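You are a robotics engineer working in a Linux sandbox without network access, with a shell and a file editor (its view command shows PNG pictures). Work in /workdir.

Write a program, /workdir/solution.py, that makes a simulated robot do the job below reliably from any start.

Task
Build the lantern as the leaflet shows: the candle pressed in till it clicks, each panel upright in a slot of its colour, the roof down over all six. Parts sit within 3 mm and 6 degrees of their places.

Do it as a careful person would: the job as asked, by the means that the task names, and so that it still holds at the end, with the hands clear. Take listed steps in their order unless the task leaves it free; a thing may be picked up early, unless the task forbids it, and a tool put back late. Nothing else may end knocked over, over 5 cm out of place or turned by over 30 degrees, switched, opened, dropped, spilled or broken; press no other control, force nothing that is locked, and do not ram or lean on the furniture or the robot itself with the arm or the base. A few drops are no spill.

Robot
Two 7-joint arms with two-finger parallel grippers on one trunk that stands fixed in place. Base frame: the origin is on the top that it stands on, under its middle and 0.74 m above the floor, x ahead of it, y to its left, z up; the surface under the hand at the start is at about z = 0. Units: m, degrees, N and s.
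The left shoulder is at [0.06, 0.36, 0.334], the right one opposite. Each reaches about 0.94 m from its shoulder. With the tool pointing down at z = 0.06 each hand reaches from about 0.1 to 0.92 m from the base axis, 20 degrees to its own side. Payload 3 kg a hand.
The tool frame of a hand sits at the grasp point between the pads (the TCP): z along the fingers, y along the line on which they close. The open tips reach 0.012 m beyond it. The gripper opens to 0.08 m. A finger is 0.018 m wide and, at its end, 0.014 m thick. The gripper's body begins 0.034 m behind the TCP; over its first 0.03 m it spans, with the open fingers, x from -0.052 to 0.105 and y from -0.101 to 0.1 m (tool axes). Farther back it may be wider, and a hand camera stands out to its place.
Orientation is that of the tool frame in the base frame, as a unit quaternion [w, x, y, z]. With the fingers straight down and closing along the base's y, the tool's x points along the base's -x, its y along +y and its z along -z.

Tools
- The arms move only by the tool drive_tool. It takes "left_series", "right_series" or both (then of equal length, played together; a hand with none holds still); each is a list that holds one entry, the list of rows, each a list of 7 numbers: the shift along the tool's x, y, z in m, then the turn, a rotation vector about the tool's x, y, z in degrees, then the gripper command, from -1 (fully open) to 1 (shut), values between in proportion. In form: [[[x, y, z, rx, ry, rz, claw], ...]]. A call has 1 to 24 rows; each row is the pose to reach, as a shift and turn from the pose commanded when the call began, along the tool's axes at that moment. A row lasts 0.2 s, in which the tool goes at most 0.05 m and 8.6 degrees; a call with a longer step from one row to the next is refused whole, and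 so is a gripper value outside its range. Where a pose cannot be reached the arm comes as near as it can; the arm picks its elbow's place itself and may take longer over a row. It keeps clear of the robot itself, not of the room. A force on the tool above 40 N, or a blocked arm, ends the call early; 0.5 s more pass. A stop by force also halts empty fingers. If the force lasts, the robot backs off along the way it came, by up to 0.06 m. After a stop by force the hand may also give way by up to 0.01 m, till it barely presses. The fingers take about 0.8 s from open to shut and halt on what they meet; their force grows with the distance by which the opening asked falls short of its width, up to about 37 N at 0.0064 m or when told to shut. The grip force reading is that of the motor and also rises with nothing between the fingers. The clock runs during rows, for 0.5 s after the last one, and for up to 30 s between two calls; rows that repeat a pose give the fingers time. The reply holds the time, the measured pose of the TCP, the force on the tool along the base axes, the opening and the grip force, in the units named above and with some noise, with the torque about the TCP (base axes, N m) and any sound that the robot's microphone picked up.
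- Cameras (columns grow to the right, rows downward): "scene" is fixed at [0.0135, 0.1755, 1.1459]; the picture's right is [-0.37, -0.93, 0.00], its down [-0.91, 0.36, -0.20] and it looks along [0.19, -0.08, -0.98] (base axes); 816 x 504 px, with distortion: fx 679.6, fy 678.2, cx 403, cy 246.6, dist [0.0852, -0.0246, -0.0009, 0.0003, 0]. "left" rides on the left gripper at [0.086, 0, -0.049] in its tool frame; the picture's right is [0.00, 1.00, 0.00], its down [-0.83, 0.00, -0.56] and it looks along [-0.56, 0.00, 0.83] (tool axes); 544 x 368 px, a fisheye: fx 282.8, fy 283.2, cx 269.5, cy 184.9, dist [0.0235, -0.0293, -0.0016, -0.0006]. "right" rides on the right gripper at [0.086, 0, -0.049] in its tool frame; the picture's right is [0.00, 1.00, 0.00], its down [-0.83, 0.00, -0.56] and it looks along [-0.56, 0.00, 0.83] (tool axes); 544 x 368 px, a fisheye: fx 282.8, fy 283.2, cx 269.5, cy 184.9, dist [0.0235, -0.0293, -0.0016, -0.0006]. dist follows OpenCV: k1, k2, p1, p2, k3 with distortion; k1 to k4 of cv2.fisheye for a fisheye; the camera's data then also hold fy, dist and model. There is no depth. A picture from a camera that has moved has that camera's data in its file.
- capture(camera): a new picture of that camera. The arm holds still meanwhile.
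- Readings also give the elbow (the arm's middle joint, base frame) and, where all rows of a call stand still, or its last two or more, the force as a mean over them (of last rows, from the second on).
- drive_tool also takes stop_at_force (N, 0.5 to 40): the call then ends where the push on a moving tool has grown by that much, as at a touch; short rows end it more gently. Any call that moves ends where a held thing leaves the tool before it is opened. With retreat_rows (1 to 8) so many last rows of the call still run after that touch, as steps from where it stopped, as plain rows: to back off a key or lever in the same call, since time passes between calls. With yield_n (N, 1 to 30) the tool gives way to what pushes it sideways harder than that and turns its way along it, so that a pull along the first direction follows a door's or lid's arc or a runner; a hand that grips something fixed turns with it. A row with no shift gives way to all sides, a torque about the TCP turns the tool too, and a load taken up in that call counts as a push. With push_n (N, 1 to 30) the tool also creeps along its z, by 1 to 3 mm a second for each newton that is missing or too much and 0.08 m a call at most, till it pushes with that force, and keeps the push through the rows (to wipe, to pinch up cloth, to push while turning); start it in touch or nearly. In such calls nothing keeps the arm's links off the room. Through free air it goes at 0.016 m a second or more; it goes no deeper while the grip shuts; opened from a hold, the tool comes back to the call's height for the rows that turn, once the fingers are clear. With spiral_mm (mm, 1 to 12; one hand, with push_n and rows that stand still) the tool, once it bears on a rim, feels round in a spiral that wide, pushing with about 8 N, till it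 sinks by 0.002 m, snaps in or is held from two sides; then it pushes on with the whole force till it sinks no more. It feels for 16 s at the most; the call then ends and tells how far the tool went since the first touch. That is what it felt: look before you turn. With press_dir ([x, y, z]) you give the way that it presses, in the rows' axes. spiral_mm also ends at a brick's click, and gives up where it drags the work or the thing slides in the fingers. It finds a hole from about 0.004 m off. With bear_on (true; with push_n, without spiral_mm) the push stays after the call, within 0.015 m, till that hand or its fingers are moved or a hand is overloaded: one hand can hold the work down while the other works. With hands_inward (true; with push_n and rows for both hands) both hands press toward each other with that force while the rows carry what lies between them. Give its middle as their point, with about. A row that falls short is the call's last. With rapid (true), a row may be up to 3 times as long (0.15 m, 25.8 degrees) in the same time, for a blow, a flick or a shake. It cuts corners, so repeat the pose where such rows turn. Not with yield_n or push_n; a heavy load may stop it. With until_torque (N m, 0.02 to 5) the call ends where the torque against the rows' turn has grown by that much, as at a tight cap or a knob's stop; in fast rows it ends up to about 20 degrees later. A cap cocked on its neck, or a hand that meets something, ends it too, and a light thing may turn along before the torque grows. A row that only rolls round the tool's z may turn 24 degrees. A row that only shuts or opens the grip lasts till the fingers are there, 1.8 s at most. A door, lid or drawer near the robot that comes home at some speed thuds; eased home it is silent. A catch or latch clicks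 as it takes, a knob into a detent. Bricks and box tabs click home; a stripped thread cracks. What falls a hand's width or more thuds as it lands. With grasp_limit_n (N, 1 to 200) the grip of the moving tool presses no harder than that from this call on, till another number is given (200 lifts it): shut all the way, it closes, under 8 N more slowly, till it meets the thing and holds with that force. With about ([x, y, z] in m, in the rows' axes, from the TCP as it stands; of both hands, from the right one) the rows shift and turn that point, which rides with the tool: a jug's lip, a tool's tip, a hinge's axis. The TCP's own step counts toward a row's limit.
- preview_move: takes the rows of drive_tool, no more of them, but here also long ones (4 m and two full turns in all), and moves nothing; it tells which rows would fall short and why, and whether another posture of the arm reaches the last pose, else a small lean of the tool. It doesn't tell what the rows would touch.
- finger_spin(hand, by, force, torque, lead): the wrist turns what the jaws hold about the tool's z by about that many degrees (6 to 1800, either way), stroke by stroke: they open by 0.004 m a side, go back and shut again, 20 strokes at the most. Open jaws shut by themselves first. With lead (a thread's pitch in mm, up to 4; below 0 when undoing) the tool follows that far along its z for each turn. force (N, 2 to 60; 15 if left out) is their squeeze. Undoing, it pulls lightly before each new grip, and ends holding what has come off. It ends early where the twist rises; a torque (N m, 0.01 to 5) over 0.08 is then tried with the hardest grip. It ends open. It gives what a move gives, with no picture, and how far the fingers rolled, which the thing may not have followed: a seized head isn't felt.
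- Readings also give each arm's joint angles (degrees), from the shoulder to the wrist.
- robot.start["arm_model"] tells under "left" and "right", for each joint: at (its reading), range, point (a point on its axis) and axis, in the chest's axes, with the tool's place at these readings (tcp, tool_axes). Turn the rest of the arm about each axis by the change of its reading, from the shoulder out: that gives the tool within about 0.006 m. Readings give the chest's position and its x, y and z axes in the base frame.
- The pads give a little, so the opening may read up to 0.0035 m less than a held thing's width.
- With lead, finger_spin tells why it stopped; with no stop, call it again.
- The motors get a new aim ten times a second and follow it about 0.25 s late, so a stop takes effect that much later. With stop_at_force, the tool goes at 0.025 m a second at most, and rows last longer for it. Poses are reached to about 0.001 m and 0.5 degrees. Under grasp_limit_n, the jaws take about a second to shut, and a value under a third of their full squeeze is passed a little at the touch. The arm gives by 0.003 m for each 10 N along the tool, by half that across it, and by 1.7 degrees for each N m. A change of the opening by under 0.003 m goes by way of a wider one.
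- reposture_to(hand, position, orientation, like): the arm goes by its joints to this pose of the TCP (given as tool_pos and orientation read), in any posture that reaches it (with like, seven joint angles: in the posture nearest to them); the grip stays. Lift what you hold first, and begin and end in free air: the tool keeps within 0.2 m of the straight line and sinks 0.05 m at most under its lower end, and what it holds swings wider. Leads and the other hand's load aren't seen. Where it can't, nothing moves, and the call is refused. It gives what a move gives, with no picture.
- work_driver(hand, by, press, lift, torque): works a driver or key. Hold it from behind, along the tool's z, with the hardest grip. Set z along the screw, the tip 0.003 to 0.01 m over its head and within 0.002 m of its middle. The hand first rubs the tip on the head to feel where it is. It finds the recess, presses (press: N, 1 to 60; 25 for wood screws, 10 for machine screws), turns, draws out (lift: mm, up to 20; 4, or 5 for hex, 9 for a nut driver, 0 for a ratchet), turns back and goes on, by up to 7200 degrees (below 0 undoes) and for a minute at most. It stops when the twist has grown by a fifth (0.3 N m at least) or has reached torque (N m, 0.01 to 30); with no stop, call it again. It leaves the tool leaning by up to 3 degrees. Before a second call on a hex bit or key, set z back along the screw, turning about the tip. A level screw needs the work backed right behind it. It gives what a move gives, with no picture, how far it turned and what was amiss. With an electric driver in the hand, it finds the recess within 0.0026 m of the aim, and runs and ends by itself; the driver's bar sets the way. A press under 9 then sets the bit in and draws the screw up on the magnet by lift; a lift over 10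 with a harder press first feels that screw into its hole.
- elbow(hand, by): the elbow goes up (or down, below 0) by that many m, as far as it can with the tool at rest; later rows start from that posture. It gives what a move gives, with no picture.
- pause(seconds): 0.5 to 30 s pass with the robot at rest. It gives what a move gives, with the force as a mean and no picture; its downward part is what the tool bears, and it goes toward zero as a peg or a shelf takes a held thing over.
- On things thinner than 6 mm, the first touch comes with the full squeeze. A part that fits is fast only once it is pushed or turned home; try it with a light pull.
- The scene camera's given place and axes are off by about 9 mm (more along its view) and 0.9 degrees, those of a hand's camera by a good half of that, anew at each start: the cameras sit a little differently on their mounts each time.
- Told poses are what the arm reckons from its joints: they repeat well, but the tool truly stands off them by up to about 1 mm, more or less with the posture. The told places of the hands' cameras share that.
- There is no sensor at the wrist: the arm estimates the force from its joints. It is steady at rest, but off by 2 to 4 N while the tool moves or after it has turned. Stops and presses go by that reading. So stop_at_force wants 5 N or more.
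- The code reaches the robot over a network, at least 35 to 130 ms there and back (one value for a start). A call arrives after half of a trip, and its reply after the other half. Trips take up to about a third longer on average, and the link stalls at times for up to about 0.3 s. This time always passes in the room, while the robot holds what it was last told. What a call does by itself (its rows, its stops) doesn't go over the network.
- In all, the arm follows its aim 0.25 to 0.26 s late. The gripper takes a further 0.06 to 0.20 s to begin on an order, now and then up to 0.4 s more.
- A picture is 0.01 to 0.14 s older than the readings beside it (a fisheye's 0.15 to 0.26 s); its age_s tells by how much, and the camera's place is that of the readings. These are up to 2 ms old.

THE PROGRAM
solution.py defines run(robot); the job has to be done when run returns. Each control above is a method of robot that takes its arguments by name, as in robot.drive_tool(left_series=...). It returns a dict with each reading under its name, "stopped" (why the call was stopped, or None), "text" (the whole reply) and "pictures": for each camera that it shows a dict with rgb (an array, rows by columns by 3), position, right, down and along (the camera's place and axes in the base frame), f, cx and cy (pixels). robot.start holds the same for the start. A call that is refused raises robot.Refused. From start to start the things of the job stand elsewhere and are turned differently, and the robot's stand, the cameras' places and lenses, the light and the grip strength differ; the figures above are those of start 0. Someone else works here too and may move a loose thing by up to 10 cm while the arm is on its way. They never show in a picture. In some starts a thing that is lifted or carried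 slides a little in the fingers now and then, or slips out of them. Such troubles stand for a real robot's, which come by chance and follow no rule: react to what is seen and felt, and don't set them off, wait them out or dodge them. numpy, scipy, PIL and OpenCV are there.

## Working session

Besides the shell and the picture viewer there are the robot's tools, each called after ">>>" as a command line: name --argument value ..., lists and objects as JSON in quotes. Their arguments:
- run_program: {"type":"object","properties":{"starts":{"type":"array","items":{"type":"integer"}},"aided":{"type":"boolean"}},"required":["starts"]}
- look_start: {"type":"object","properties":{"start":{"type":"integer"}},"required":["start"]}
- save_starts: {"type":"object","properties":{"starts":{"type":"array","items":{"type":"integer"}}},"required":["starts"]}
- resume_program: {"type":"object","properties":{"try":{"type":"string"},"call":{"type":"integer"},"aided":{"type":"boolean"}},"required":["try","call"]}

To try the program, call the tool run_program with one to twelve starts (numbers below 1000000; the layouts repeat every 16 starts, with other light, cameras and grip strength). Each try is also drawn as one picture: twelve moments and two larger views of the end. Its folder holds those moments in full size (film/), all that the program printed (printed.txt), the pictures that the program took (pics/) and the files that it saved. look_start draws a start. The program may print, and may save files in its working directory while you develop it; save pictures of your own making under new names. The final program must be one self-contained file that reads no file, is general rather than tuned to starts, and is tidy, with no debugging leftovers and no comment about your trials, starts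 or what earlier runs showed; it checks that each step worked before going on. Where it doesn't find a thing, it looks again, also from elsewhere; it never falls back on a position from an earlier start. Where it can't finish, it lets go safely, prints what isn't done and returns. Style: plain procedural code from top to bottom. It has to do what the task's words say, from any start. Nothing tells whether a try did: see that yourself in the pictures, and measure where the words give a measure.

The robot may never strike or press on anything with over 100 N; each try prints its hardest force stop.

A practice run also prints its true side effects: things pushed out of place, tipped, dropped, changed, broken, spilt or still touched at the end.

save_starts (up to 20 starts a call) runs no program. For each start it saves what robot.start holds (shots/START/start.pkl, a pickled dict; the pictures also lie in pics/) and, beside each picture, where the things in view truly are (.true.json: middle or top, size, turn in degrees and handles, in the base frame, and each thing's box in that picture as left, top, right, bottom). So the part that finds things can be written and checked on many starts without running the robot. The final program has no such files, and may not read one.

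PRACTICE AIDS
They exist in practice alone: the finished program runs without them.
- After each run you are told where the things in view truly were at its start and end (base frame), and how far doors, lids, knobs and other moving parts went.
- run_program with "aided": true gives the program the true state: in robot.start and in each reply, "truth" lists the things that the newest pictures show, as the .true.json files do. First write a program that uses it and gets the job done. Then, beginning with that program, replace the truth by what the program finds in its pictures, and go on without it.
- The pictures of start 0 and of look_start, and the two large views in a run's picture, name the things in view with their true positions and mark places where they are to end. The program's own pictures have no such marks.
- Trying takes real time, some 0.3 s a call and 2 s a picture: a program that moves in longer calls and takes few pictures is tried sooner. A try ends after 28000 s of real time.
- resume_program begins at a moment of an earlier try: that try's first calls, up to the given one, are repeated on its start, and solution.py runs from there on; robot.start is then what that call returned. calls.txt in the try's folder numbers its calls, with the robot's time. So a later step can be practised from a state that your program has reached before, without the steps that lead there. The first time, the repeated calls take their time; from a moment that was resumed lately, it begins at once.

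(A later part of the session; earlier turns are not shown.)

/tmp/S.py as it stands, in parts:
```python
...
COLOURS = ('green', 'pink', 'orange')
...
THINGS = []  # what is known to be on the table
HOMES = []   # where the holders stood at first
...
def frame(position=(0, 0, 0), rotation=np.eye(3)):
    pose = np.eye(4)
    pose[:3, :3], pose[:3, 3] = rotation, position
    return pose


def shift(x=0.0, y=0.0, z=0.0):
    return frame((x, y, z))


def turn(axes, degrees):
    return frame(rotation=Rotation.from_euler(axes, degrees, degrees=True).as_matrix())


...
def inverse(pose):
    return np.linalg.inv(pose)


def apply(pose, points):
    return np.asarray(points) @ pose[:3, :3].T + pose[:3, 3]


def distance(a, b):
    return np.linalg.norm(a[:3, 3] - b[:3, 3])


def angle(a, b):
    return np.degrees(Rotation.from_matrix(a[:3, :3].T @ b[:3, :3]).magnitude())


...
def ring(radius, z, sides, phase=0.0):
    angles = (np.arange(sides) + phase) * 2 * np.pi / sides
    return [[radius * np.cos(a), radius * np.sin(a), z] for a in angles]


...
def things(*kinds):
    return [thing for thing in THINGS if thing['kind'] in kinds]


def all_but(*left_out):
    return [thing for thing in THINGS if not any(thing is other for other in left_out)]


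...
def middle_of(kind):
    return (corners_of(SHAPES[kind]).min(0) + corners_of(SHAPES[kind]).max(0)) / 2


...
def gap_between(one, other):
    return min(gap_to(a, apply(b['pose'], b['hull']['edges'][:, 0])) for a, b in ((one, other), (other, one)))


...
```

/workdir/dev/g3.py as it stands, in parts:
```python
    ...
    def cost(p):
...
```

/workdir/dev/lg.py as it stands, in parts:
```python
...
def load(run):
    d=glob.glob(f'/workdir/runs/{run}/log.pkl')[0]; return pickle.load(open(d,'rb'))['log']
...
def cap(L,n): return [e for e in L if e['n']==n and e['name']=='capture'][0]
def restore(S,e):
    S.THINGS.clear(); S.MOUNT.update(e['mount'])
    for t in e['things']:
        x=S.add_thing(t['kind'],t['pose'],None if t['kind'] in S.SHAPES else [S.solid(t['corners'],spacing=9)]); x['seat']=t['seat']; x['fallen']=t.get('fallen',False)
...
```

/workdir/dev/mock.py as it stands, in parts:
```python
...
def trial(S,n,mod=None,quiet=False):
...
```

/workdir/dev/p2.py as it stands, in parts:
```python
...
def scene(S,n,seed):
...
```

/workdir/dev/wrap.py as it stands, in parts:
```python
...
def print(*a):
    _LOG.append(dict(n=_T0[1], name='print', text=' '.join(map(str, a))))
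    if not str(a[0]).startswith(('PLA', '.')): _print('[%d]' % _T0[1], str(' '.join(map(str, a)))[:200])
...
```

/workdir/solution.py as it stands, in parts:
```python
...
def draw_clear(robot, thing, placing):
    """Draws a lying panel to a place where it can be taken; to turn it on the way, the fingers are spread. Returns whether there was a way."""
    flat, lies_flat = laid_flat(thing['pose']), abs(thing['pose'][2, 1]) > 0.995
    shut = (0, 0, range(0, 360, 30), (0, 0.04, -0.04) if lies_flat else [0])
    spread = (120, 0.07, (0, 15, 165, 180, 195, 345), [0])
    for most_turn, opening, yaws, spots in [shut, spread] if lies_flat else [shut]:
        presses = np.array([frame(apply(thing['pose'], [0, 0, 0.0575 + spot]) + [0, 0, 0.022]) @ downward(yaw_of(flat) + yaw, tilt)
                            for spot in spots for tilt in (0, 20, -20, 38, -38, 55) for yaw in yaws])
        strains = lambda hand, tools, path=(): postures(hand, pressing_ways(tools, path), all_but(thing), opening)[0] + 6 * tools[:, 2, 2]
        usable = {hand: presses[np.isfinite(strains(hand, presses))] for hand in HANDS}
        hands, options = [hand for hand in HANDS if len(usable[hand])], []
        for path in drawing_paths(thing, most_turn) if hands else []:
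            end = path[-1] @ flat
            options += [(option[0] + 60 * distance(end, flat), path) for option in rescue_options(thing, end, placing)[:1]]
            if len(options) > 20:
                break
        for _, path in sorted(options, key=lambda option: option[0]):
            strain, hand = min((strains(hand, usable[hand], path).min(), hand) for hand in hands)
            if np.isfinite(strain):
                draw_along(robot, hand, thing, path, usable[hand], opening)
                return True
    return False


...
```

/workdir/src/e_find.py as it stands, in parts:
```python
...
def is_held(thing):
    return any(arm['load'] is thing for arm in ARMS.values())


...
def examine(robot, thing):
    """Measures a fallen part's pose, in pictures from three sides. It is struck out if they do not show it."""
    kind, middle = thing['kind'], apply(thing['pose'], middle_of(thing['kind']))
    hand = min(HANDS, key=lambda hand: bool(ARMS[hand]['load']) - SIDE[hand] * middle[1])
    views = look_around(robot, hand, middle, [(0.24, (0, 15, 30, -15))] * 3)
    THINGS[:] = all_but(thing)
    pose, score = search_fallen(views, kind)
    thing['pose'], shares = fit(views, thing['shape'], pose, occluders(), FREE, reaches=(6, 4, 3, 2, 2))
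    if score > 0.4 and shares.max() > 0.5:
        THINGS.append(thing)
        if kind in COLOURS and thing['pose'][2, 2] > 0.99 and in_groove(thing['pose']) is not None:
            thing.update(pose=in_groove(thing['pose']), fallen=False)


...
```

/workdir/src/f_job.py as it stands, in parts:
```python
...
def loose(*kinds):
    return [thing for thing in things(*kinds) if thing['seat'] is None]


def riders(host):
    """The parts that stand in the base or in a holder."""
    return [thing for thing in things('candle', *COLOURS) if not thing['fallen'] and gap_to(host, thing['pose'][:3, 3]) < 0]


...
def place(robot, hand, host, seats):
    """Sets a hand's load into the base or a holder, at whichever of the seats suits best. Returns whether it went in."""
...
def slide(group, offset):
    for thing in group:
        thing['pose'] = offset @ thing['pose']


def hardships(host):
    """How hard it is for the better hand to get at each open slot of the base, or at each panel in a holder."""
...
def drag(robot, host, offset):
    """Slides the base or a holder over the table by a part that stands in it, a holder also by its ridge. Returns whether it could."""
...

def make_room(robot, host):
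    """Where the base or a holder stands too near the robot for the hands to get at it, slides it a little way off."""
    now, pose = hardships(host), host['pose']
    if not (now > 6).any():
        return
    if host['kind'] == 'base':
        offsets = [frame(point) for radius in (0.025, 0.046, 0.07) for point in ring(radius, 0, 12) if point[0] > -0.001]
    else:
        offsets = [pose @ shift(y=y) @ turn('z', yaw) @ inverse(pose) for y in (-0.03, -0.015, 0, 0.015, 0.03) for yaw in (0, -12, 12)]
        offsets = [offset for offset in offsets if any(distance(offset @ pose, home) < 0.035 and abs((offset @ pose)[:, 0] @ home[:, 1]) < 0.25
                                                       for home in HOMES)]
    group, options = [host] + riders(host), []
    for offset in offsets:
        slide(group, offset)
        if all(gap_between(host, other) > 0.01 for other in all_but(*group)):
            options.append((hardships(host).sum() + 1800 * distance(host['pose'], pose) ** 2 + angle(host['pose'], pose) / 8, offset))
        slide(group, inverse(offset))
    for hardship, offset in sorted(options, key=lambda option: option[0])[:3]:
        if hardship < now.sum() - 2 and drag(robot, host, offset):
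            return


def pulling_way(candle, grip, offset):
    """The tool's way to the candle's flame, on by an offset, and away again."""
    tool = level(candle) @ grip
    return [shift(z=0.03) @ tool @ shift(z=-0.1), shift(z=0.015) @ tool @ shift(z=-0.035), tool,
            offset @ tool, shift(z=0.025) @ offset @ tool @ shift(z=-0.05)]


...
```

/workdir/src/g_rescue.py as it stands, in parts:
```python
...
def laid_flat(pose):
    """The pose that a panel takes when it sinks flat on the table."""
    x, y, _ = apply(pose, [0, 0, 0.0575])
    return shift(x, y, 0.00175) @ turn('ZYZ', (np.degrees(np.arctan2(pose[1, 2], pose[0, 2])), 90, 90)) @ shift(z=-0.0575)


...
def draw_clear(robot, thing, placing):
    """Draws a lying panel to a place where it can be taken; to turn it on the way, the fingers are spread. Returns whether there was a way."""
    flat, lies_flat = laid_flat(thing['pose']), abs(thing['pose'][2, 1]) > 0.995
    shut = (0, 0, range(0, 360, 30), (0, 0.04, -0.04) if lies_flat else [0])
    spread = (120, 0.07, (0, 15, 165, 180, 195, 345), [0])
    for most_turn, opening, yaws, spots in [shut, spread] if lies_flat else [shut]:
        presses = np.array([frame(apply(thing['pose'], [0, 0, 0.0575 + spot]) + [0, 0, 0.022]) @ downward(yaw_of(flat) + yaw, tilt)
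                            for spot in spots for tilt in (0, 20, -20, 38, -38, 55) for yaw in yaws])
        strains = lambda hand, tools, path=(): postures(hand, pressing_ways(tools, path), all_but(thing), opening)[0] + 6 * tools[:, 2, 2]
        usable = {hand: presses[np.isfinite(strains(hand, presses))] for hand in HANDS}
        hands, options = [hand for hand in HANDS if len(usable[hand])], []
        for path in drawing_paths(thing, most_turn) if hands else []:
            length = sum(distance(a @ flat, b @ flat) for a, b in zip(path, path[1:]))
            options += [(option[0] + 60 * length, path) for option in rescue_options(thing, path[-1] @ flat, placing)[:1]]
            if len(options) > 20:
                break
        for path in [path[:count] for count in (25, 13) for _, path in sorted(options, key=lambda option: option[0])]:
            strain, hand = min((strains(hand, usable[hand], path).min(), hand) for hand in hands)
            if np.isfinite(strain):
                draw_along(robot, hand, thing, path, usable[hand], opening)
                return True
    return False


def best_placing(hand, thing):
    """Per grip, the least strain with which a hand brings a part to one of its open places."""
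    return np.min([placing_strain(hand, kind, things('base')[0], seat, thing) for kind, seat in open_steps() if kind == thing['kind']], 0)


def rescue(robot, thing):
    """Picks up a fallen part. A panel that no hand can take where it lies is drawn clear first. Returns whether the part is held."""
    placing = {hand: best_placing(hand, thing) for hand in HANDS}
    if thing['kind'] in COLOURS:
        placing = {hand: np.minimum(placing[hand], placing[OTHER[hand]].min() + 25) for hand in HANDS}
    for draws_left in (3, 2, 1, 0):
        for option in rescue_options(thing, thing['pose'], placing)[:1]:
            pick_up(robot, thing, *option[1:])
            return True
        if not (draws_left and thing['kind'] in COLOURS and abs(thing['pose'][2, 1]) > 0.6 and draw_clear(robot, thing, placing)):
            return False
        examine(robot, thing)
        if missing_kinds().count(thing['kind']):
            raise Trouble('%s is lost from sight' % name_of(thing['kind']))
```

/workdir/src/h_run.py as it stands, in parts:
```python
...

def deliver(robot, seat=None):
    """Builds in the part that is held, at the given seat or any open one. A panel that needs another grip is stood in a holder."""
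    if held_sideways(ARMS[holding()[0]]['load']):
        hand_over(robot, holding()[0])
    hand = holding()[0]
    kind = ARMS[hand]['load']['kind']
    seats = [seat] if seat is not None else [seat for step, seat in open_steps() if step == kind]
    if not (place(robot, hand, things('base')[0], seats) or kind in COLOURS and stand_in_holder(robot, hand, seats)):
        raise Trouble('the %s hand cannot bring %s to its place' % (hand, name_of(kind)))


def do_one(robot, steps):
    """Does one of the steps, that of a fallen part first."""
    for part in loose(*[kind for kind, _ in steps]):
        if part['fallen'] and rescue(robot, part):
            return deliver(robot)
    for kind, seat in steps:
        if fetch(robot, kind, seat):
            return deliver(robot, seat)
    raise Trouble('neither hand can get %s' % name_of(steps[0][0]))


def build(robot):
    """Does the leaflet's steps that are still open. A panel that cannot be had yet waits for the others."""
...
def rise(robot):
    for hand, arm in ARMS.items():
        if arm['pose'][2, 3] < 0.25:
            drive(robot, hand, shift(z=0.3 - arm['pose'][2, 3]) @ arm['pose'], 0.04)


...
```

```bash
cd /workdir; python - <<'EOF'
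p='src/f_job.py'; s=open(p).read()
a=s.index('def make_room'); b=s.index('def pulling_way')
new='''def drag_to_best(robot, host, cost):
    """Slides the base or a holder a little way, if that lowers the cost enough. A holder stays near its home. Returns whether it did."""
    now, pose = cost(), host['pose']
    if host['kind'] == 'base':
        offsets = [frame(point) for radius in (0.025, 0.046, 0.07) for point in ring(radius, 0, 12) if point[0] > -0.001]
    else:
        offsets = [pose @ shift(y=y) @ turn('z', yaw) @ inverse(pose) for y in (-0.03, -0.015, 0, 0.015, 0.03) for yaw in (0, -12, 12)]
        offsets = [offset for offset in offsets if any(distance(offset @ pose, home) < 0.035 and abs((offset @ pose)[:, 0] @ home[:, 1]) < 0.25
                                                       for home in HOMES)]
    group, options = [host] + riders(host), []
    for offset in offsets:
        slide(group, offset)
        if all(gap_between(host, other) > 0.01 for other in all_but(*group)):
            options.append((cost() + 1800 * distance(host['pose'], pose) ** 2 + angle(host['pose'], pose) / 8, offset))
        slide(group, inverse(offset))
    return any(then < now - 2 and drag(robot, host, offset) for then, offset in sorted(options, key=lambda option: option[0])[:3])


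def make_room(robot, host):
    """Where the base or a holder stands too near the robot for the hands to get at it, slides it a little way off."""
    if (hardships(host) > 6).any():
        drag_to_best(robot, host, lambda: hardships(host).sum())


'''
s=s[:a]+new+s[b:]; open(p,'w').write(s)
p='src/g_rescue.py'; s=open(p).read()
a=s.index('def best_placing')
s=s[:a]+'''def clear_around(robot, thing):
    """Slides the base or an empty holder away from a fallen panel that it hems in. Returns whether it did."""
    gap = lambda host: gap_between(host, dict(thing, pose=laid_flat(thing['pose'])))
    hosts = things('base') + [holder for holder in things('holder') if not riders(holder)]
    return any(gap(host) < 0.06 and drag_to_best(robot, host, lambda: hardships(host).sum() - 400 * gap(host)) for host in sorted(hosts, key=gap))


'''+s[a:]
s=s.replace("""    for draws_left in (3, 2, 1, 0):""","""    for tries_left in (3, 2, 1, 0):""")
s=s.replace("""        if not (draws_left and thing['kind'] in COLOURS and abs(thing['pose'][2, 1]) > 0.6 and draw_clear(robot, thing, placing)):
            return False
""","""        if not tries_left or thing['kind'] not in COLOURS:
            return False
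        if not (abs(thing['pose'][2, 1]) > 0.6 and draw_clear(robot, thing, placing) or clear_around(robot, thing)):
            return False
""")
s=s.replace("A panel that no hand can take where it lies is drawn clear first.","A panel that no hand can take where it lies is freed first.")
s=s.replace("for path in [path[:count] for count in (25, 13) for _, path in sorted(options, key=lambda option: option[0])]:","for _, path in sorted(options, key=lambda option: option[0]):")
open(p,'w').write(s)
p='src/e_find.py'; s=open(p).read()
s=s.replace("FREE, reaches=(6, 4, 3, 2, 2))","FREE, reaches=(6, 6, 4, 3, 2, 2))"); open(p,'w').write(s)
p='src/h_run.py'; s=open(p).read()
s=s.replace('''def deliver(robot, seat=None):''','''def blends_in(kind, seat):
    """Whether a panel that is held at this slot would be seen against a fallen one of its colour, which spoils measuring it."""
    spot = apply(things('base')[0]['pose'], 1.5 * seat[:3, 3])
    return any(part['fallen'] and not is_held(part) and np.linalg.norm((apply(part['pose'], middle_of(kind)) - spot)[:2]) < 0.095
               for part in loose(kind))


def deliver(robot, seat=None):''')
s=s.replace('''    if not (place(robot, hand, things('base')[0], seats) or''','''    seats = [seat for seat in seats if not blends_in(kind, seat)] or seats
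    if not (place(robot, hand, things('base')[0], seats) or''')
s=s.replace('''    for kind, seat in steps:
        if fetch''','''    for kind, seat in sorted(steps, key=lambda step: blends_in(*step)):
        if fetch''')
open(p,'w').write(s)
EOF
cd dev; sed -i 's/ \+if __name__==.__main__.:/&/' p2.py; cat > p8.py <<'EOF'
# whole rest of the job in the mock, from a fallen panel on
from p2 import *
from lg import load,cap,restore
import resource
S=build()
S.inspect=lambda r:None
def examine(robot,t):
    f=S.laid_flat(t['pose'])
    if all(S.gap_between(dict(t,pose=f),o)>0 for o in S.all_but(t)): t['pose']=f
S.examine=examine
def work(robot):
    S.HOMES[:]=[h['pose'] for h in S.things('holder')]
    for k in range(2):
        try: S.rise(robot); S.build(robot); return True
        except S.Trouble as t: S.print(t)
S.work=work
for name,d in dict(drag=lambda r,h,o:'drag %s %s'%(h['kind'],((o@h['pose'])[:2,3]-h['pose'][:2,3]).round(2)),draw_along=lambda r,h,t,p,tl,o:'draw %s %.2f'%(o,S.distance(p[-1]@t['pose'],t['pose'])),pick_up=lambda *a:'pick').items():
    def wrap(f,d):
        def g(*a): S.print(d(*a)); return f(*a)
        return g
    setattr(S,name,wrap(getattr(S,name),d))
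run0=S.run
for c in sys.argv[1:]:
    a,b=c.split(':')
    def mod(S):
        if a.isdigit(): scene(S,int(a),int(b))
        else:
            L=load(a); restore(S,cap(L,int(b))); f=[x for x in L if x['n']==int(b) and x['name']=='fit']
            [t for t in S.THINGS if t['fallen']][0]['pose']=f[-1]['pose']
        keep=list(S.THINGS)
        def w(robot): S.THINGS[:]=keep; return work(robot)
        S.work=w
    t=time.time(); n,out=trial(S,int(a) if a.isdigit() else int(a.split('start')[1])%16,mod,quiet=True)
    print(c,'built',n,'%.0f s'%(time.time()-t),resource.getrusage(0).ru_maxrss//1024,'MB',out,flush=True)
EOF
export OMP_NUM_THREADS=1 OPENBLAS_NUM_THREADS=1; timeout 500 python p8.py 039_start16:567 039_start23:351 039_start30:158 7:0 15:0 0:5 > /tmp/a0.txt 2>&1 & timeout 500 python p8.py 15:1 9:2 9:4 4:5 9:5 6:4 > /tmp/a1.txt 2>&1; wait; cat /tmp/a0.txt /tmp/a1.txt
```

```text
039_start16:567 built 6 44 s 342 MB ['drag holder [0.03 0.  ]', 'drag holder [-0.03  0.01]', 'drag holder [-0.03  0.  ]', 'neither hand can get the orange panel', 'neither hand can get the orange panel', 'Not done: the orange panel, the roof.']
039_start23:351 built 8 21 s 460 MB ['drag base [ 0.06 -0.04]', 'pick']
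039_start30:158 built 8 66 s 460 MB ['drag base [ 0.06 -0.04]', 'draw 0 0.04', 'pick']
7:0 built 8 47 s 460 MB ['drag base [ 0.06 -0.04]', 'draw 0 0.02', 'pick']
15:0 built 8 14 s 460 MB ['drag base [0.03 0.  ]', 'pick']
0:5 built 8 35 s 460 MB ['drag base [ 0.04 -0.06]', 'pick']
15:1 built 8 69 s 335 MB ['drag base [0.03 0.  ]', 'drag base [0.04 0.06]', 'draw 0.07 0.07', 'pick']
9:2 built 8 88 s 352 MB ['drag base [ 0.06 -0.04]', 'neither hand can get the orange panel', 'drag base [0.02 0.  ]', 'draw 0 0.09', 'pick']
9:4 built 8 113 s 387 MB ['drag base [ 0.06 -0.04]', 'drag holder [0.03 0.  ]', 'drag holder [0.03 0.  ]', 'neither hand can get the pink panel', 'drag base [0.02 0.  ]', 'draw 0 0.21', 'pick', 'there is no free way for the right arm']
4:5 built 8 52 s 387 MB ['drag base [ 0.   -0.07]', 'pick']
9:5 built 6 17 s 387 MB ['drag base [0.02 0.  ]', 'drag base [0.07 0.  ]', 'neither hand can get the green panel', 'neither hand can get the green panel', 'Not done: the green panel, the roof.']
6:4 built 8 55 s 402 MB ['draw 0 0.18', 'pick']
```

```bash
cd /workdir; wc -l src/*.py; ls old; cat dev/mk.sh; cat dev/mockall.sh
```

```text
  162 src/a_head.py
  292 src/b_see.py
  184 src/c_plan.py
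  106 src/d_move.py
  205 src/e_find.py
  382 src/f_job.py
  180 src/g_rescue.py
  157 src/h_run.py
 1668 total
solution_run035.py
src_a
src_b
src_c
src_d
src_e
src_f
src_g
#!/bin/bash
# usage: mk.sh [final | limit seconds [extra file]]
cat /workdir/src/[a-z]_*.py > /workdir/solution.py
if [ "$1" != final ]; then [ -n "$2" ] && cat $2 >> /workdir/solution.py; echo "_LIMIT = ${1:-900}" >> /workdir/solution.py; cat /workdir/dev/wrap.py >> /workdir/solution.py; fi
python -m py_compile /workdir/solution.py && wc -l /workdir/solution.py
export OMP_NUM_THREADS=1; cd /workdir/dev; (python mock.py 0 1 2 3 4 5 6 7 > /tmp/m1.txt 2>&1 &  python mock.py 8 9 10 11 12 13 14 15 > /tmp/m2.txt 2>&1; wait); cat /tmp/m1.txt /tmp/m2.txt | cut -c1-500
```

```bash
cd /workdir; cat src/a_head.py src/h_run.py
```

```text
"""Builds the lantern: presses the candle in, stands the six panels in their slots and puts the roof on.

Everything is found with the two hand cameras, by laying models of the parts over the pictures.
Poses are 4 x 4 matrices in the base frame; lengths are in m, angles in degrees.
"""
import cv2
import numpy as np
from numpy.lib.stride_tricks import sliding_window_view
from scipy.optimize import least_squares
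from scipy.sparse.csgraph import shortest_path
from scipy.spatial import ConvexHull, KDTree
from scipy.spatial.transform import Rotation

HANDS = ('left', 'right')
OTHER = {'left': 'right', 'right': 'left'}
SIDE = {'left': 1, 'right': -1}
COLOURS = ('green', 'pink', 'orange')
ARMS = {}    # per hand: its model, joint angles, pose, opening and load, and the postures that have failed it
MOUNT = {}   # per hand: how far its camera sits off the told place
THINGS = []  # what is known to be on the table
HOMES = []   # where the holders stood at first


class Trouble(Exception):
    """A step did not work."""


# ---------------------------------------------------------------- poses

def frame(position=(0, 0, 0), rotation=np.eye(3)):
    pose = np.eye(4)
    pose[:3, :3], pose[:3, 3] = rotation, position
    return pose


def shift(x=0.0, y=0.0, z=0.0):
    return frame((x, y, z))


def turn(axes, degrees):
    return frame(rotation=Rotation.from_euler(axes, degrees, degrees=True).as_matrix())


def nudge(step):
    return frame(step[:3], Rotation.from_rotvec(step[3:]).as_matrix())


def inverse(pose):
    return np.linalg.inv(pose)


def apply(pose, points):
    return np.asarray(points) @ pose[:3, :3].T + pose[:3, 3]


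def distance(a, b):
    return np.linalg.norm(a[:3, 3] - b[:3, 3])


def angle(a, b):
    return np.degrees(Rotation.from_matrix(a[:3, :3].T @ b[:3, :3]).magnitude())


def yaw_of(pose):
    return np.degrees(np.arctan2(pose[1, 0], pose[0, 0]))


def downward(yaw, tilt=0.0):
    """The tool pointing down. At yaw 0 its camera is on the robot's side; at tilt 34 that looks straight down."""
    return turn('z', yaw) @ turn('y', 180 + tilt)


# ---------------------------------------------------------------- shapes

def solid(corners, colour=None, spacing=0.003):
    """A convex body: its faces, and points along its edges with the two faces that meet there."""
    corners = np.array(corners, float)
    hull = ConvexHull(corners)
    normals, edges = hull.equations[:, :3], []
    for face, (simplex, neighbours) in enumerate(zip(hull.simplices, hull.neighbors)):
        for k, neighbour in enumerate(neighbours):
            if neighbour > face and normals[face] @ normals[neighbour] < 0.9999:
                a, b = corners[np.delete(simplex, k)]
                length = np.linalg.norm(b - a)
                for t in np.linspace(0, 1, max(3 if colour in COLOURS else 1, int(length / spacing)) + 2)[1:-1]:
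                    edges.append([a + t * (b - a), (b - a) / length, normals[face], normals[neighbour]])
    return dict(colour=colour, corners=corners, planes=np.unique(hull.equations.round(7), axis=0), edges=np.array(edges))


def ring(radius, z, sides, phase=0.0):
    angles = (np.arange(sides) + phase) * 2 * np.pi / sides
    return [[radius * np.cos(a), radius * np.sin(a), z] for a in angles]


def hexagon(apothem, z):
    return ring(apothem / np.cos(np.pi / 6), z, 6)


def box(low, high, colour=None, spacing=0.003):
    return solid([[x, y, z] for x in (low[0], high[0]) for y in (low[1], high[1]) for z in (low[2], high[2])], colour, spacing)


def post(x, y, radius, top):
    return solid(apply(shift(x, y), ring(radius, -0.1, 16) + ring(radius, top, 16)), spacing=1)


# Each part's frame lies in the middle of its underside. A panel goes by the name of its colour.
RIM_PROFILE = [(0.0658, 0.006), (0.0658, 0.023), (0.0558, 0.023), (0.0542, 0.02), (0.0542, 0.006)]
SHAPES = {
    'base': [solid([hexagon(a, z)[j % 6] for a, z in RIM_PROFILE for j in (k, k + 1)], COLOURS[k % 3]) for k in range(6)]
    + [solid(hexagon(0.0502, 0) + hexagon(0.0502, 0.02) + hexagon(0.0486, 0.023))],
    'candle': [solid(ring(0.018, 0, 32) + ring(0.019, 0.001, 32) + ring(0.019, 0.02, 32), 'white', 0.005),
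               solid(ring(0.003, 0.02, 12) + ring(0.005, 0.026, 12) + ring(0.001, 0.039, 12))],
    'roof': [solid(hexagon(0.065, 0.005) + hexagon(0.069, 0.0113) + hexagon(0.015, 0.0345), 'yellow'),
             solid(hexagon(0.06, 0.014) + hexagon(0.015, 0.04), 'yellow'),
             solid(ring(0.011, 0.036, 24) + ring(0.011, 0.058, 24) + [[0, 0, 0.068]], 'red', 0.004)],
    'holder': [box((-0.125, -0.028, 0), (0.125, 0.028, 0.006), 'wood', 0.006),
               box((-0.125, -0.0122, 0.006), (0.125, 0.0122, 0.023), 'wood', 0.006)],
    'leaflet': [solid([[x, y, z] for y in (-0.21, 0.21) for x, z in ((0, 0), (0.134, 0.265), (0.14, 0.265), (0.19, 0))], 'white', 0.015)],
    **{colour: [box((-0.027, -0.00175, 0), (0.027, 0.00175, 0.115), colour)] for colour in COLOURS}}
FINGER = [solid([[s * x, y, z] for s in (-1, 1) for x, y, z in
                 ((0.01, 0, 0.013), (0.01, 0.015, 0.013), (0.012, 0, -0.012), (0.012, 0.018, -0.008))], spacing=1),
          solid([[s * 0.013, y, z] for s in (-1, 1) for y, z in ((0.003, -0.01), (0.021, -0.001), (0.046, -0.032), (0.003, -0.04))], spacing=1)]
FLOOR = 0.006
SLOTS = [turn('z', 30 + 60 * k) @ shift(0.0522, 0, FLOOR) @ turn('z', 90) for k in range(6)]
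MAST = [post(0, 0, 0.055, 0.085), post(0, 0, 0.02, 1.3), box((-0.11, -0.035, 0), (0.09, 0.035, 0.12), spacing=1)]
TRUNK = [post(0.06, -0.36, 0.104, 0.25), post(0.06, 0.36, 0.104, 0.25), box((-0.2, -0.47, 0), (0.003, 0.47, 0.2), spacing=1)]
FIXTURES = MAST + TRUNK + [box((0.64, -2, -1), (2, 2, 2), spacing=9)]


def add_thing(kind, pose, shape=None):
    shape = shape or SHAPES[kind]
    hull = solid(corners_of(shape), spacing=0.02 if kind in SHAPES else 0.05)
    THINGS.append(dict(kind=kind, pose=pose, shape=shape, hull=hull, seat=None, fallen=False))
    return THINGS[-1]


def things(*kinds):
    return [thing for thing in THINGS if thing['kind'] in kinds]


def all_but(*left_out):
    return [thing for thing in THINGS if not any(thing is other for other in left_out)]


def corners_of(shape):
    return np.vstack([part['corners'] for part in shape])


def middle_of(kind):
    return (corners_of(SHAPES[kind]).min(0) + corners_of(SHAPES[kind]).max(0)) / 2


def gap_to(thing, points):
    """How far outside a thing's hull the nearest of the points lies."""
    planes = thing['hull']['planes'] @ inverse(thing['pose'])
    return (np.asarray(points) @ planes[:, :3].T + planes[:, 3]).max(-1).min()


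def gap_between(one, other):
    return min(gap_to(a, apply(b['pose'], b['hull']['edges'][:, 0])) for a, b in ((one, other), (other, one)))


# ---------------------------------------------------------------- the job

def fetch(robot, kind, seat):
    """Takes the part for a step: of two panels the one that leaves the easier work for the opposite slot. Returns whether it could."""
    parts = [part for part in loose(kind) if not part['fallen']]
    if kind == 'candle' and parts and plan(parts[0], seat)[0] > 15:
        pull_out(robot, parts[0], seat)
    plans = [plan(part, seat) for part in parts]
    later = [plan(part, turn('z', 180) @ seat)[0] for part in parts[::-1]] if len(parts) == 2 else [0]
    for now, _, part in sorted(zip(plans, later, parts), key=lambda option: min(option[0][0], 200) + min(option[1], 100)):
        if np.isfinite(now[0]):
            take(robot, now[1], part, now[2])
            return True
    return False


def holding():
    return [hand for hand in HANDS if ARMS[hand]['load']]


def blends_in(kind, seat):
    """Whether a panel that is held at this slot would be seen against a fallen one of its colour, which spoils measuring it."""
    spot = apply(things('base')[0]['pose'], 1.5 * seat[:3, 3])
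    return any(part['fallen'] and not is_held(part) and np.linalg.norm((apply(part['pose'], middle_of(kind)) - spot)[:2]) < 0.095
               for part in loose(kind))


def deliver(robot, seat=None):
    """Builds in the part that is held, at the given seat or any open one. A panel that needs another grip is stood in a holder."""
    if held_sideways(ARMS[holding()[0]]['load']):
        hand_over(robot, holding()[0])
    hand = holding()[0]
    kind = ARMS[hand]['load']['kind']
    seats = [seat] if seat is not None else [seat for step, seat in open_steps() if step == kind]
    seats = [seat for seat in seats if not blends_in(kind, seat)] or seats
    if not (place(robot, hand, things('base')[0], seats) or kind in COLOURS and stand_in_holder(robot, hand, seats)):
        raise Trouble('the %s hand cannot bring %s to its place' % (hand, name_of(kind)))


def do_one(robot, steps):
    """Does one of the steps, that of a fallen part first."""
    for part in loose(*[kind for kind, _ in steps]):
        if part['fallen'] and rescue(robot, part):
            return deliver(robot)
    for kind, seat in sorted(steps, key=lambda step: blends_in(*step)):
        if fetch(robot, kind, seat):
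            return deliver(robot, seat)
    raise Trouble('neither hand can get %s' % name_of(steps[0][0]))


def build(robot):
    """Does the leaflet's steps that are still open. A panel that cannot be had yet waits for the others."""
    if holding():
        deliver(robot)
    if open_steps()[:1] and open_steps()[0][0] == 'candle':
        do_one(robot, open_steps()[:1])
    for host in things('base', 'holder'):
        if not any(panel['fallen'] and gap_between(panel, host) < 0.005 for panel in things(*COLOURS)):
            make_room(robot, host)
    for _ in range(2 * len(STEPS)):
        if open_steps():
            do_one(robot, [(kind, seat) for kind, seat in open_steps() if kind in COLOURS] or open_steps())


def reseat(robot, roof, pose):
    """Lifts the roof a little from the pose that it has on the lantern, and sets it down where it belongs."""
    base, seat = things('base')[0], roof['seat']
    correction = inverse(level(dict(roof, pose=pose))) @ roof['pose']
    roof.update(pose=pose, seat=None)
    awkwardness = grips_for('roof')[1]
    hand = min(HANDS, key=lambda hand: (taking_strain(hand, roof) + awkwardness).min())
    tool = seize(robot, hand, roof, awkwardness)[-1]
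    goal = level(roof) @ correction @ roof['grip']
    glide(robot, hand, shift(z=0.012) @ tool, 0.004)
    if not press_home(robot, hand, goal):
        raise Trouble('the roof does not go down')
    leave(robot, hand, base, seat)


def inspect(robot):
    """Looks at the finished lantern from two sides and checks that the roof is down, straight and in the middle."""
    base, roof = things('base')[0], things('roof')[0]
    for limit in (0.002, 0.002, 0.0025):
        hand = min(HANDS, key=lambda hand: distance(ARMS[hand]['pose'], base['pose']))
        views = look_around(robot, hand, apply(base['pose'], [0, 0, 0.08]), [(0.27, (-15, 0))] * 2)
        move_thing(base, fit(views, base['shape'], base['pose'], occluders(base))[0])
        pose, shares = fit(views, roof['shape'], roof['pose'], occluders(roof), FREE)
        x, y, z = pose[:3, 3] - roof['pose'][:3, 3]
        if shares.max() < 0.4:
            roof['seat'] = None
            break
        if np.hypot(x, y) < limit and abs(z) < 0.003 and angle(pose, roof['pose']) < 3.5:
            return
        reseat(robot, roof, pose)
    raise Trouble('the roof does not sit right')


def put_down(robot, hand):
    """Lets go of a part that cannot be built in: into a holder if it is a panel, else low over a free spot of the table."""
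    arm, thing = ARMS[hand], ARMS[hand]['load']
    try:
        if thing['kind'] in COLOURS and not held_sideways(thing) and stand_in_holder(robot, hand, SLOTS):
            return
        low = -apply(downward(0) @ thing['in_hand'], corners_of(thing['shape']))[:, 2].min()
        spots = [spot for spot in grid(np.arange(0.15, 0.45, 0.05), np.arange(-0.5, 0.5, 0.05), [0.01])
                 if all(gap_to(other, spot) > 0.09 for other in all_but(thing))]
        if spots:
            reach(robot, hand, [[shift(x, y, low + z) @ downward(0) for z in (CARRY_HEIGHT, 0.02)] for x, y, _ in spots], all_but(thing))
    except Trouble as trouble:
        print(trouble)
    if arm['load']:
        feel_down(robot, hand, shift(z=-apply(thing['pose'], corners_of(thing['shape']))[:, 2].min()) @ arm['pose'])
        let_go(robot, hand)


def rise(robot):
    for hand, arm in ARMS.items():
        if arm['pose'][2, 3] < 0.25:
            drive(robot, hand, shift(z=0.3 - arm['pose'][2, 3]) @ arm['pose'], 0.04)


def work(robot):
    """Builds and checks the lantern. After any trouble it looks the table over again and goes on. Returns whether all is done."""
    for attempt in range(8):
        try:
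            rise(robot)
            survey(robot, attempt)
            build(robot)
            if not open_steps():
                inspect(robot)
                return True
        except Trouble as trouble:
            print(trouble)
    return False


def run(robot):
    THINGS.clear()
    HOMES.clear()
    for hand in HANDS:
        ARMS[hand] = dict(model=load_model(hand, robot.start), claw=-1.0, load=None, posture=np.zeros(7), failed=[])
        MOUNT[hand] = np.zeros(6)
    take_readings(robot.start)
    done = work(robot)
    try:
        for hand in holding():
            rise(robot)
            put_down(robot, hand)
        rise(robot)
        if done:
            for hand in HANDS:
                travel(robot, hand, parked(hand, things('base')[0]['pose'][:3, 3]))
    except Trouble as trouble:
        print(trouble)
    if not done:
        print('Not done: %s.' % (', '.join(name_of(kind) for kind, _ in open_steps()) or 'the check that the roof sits right'))
```

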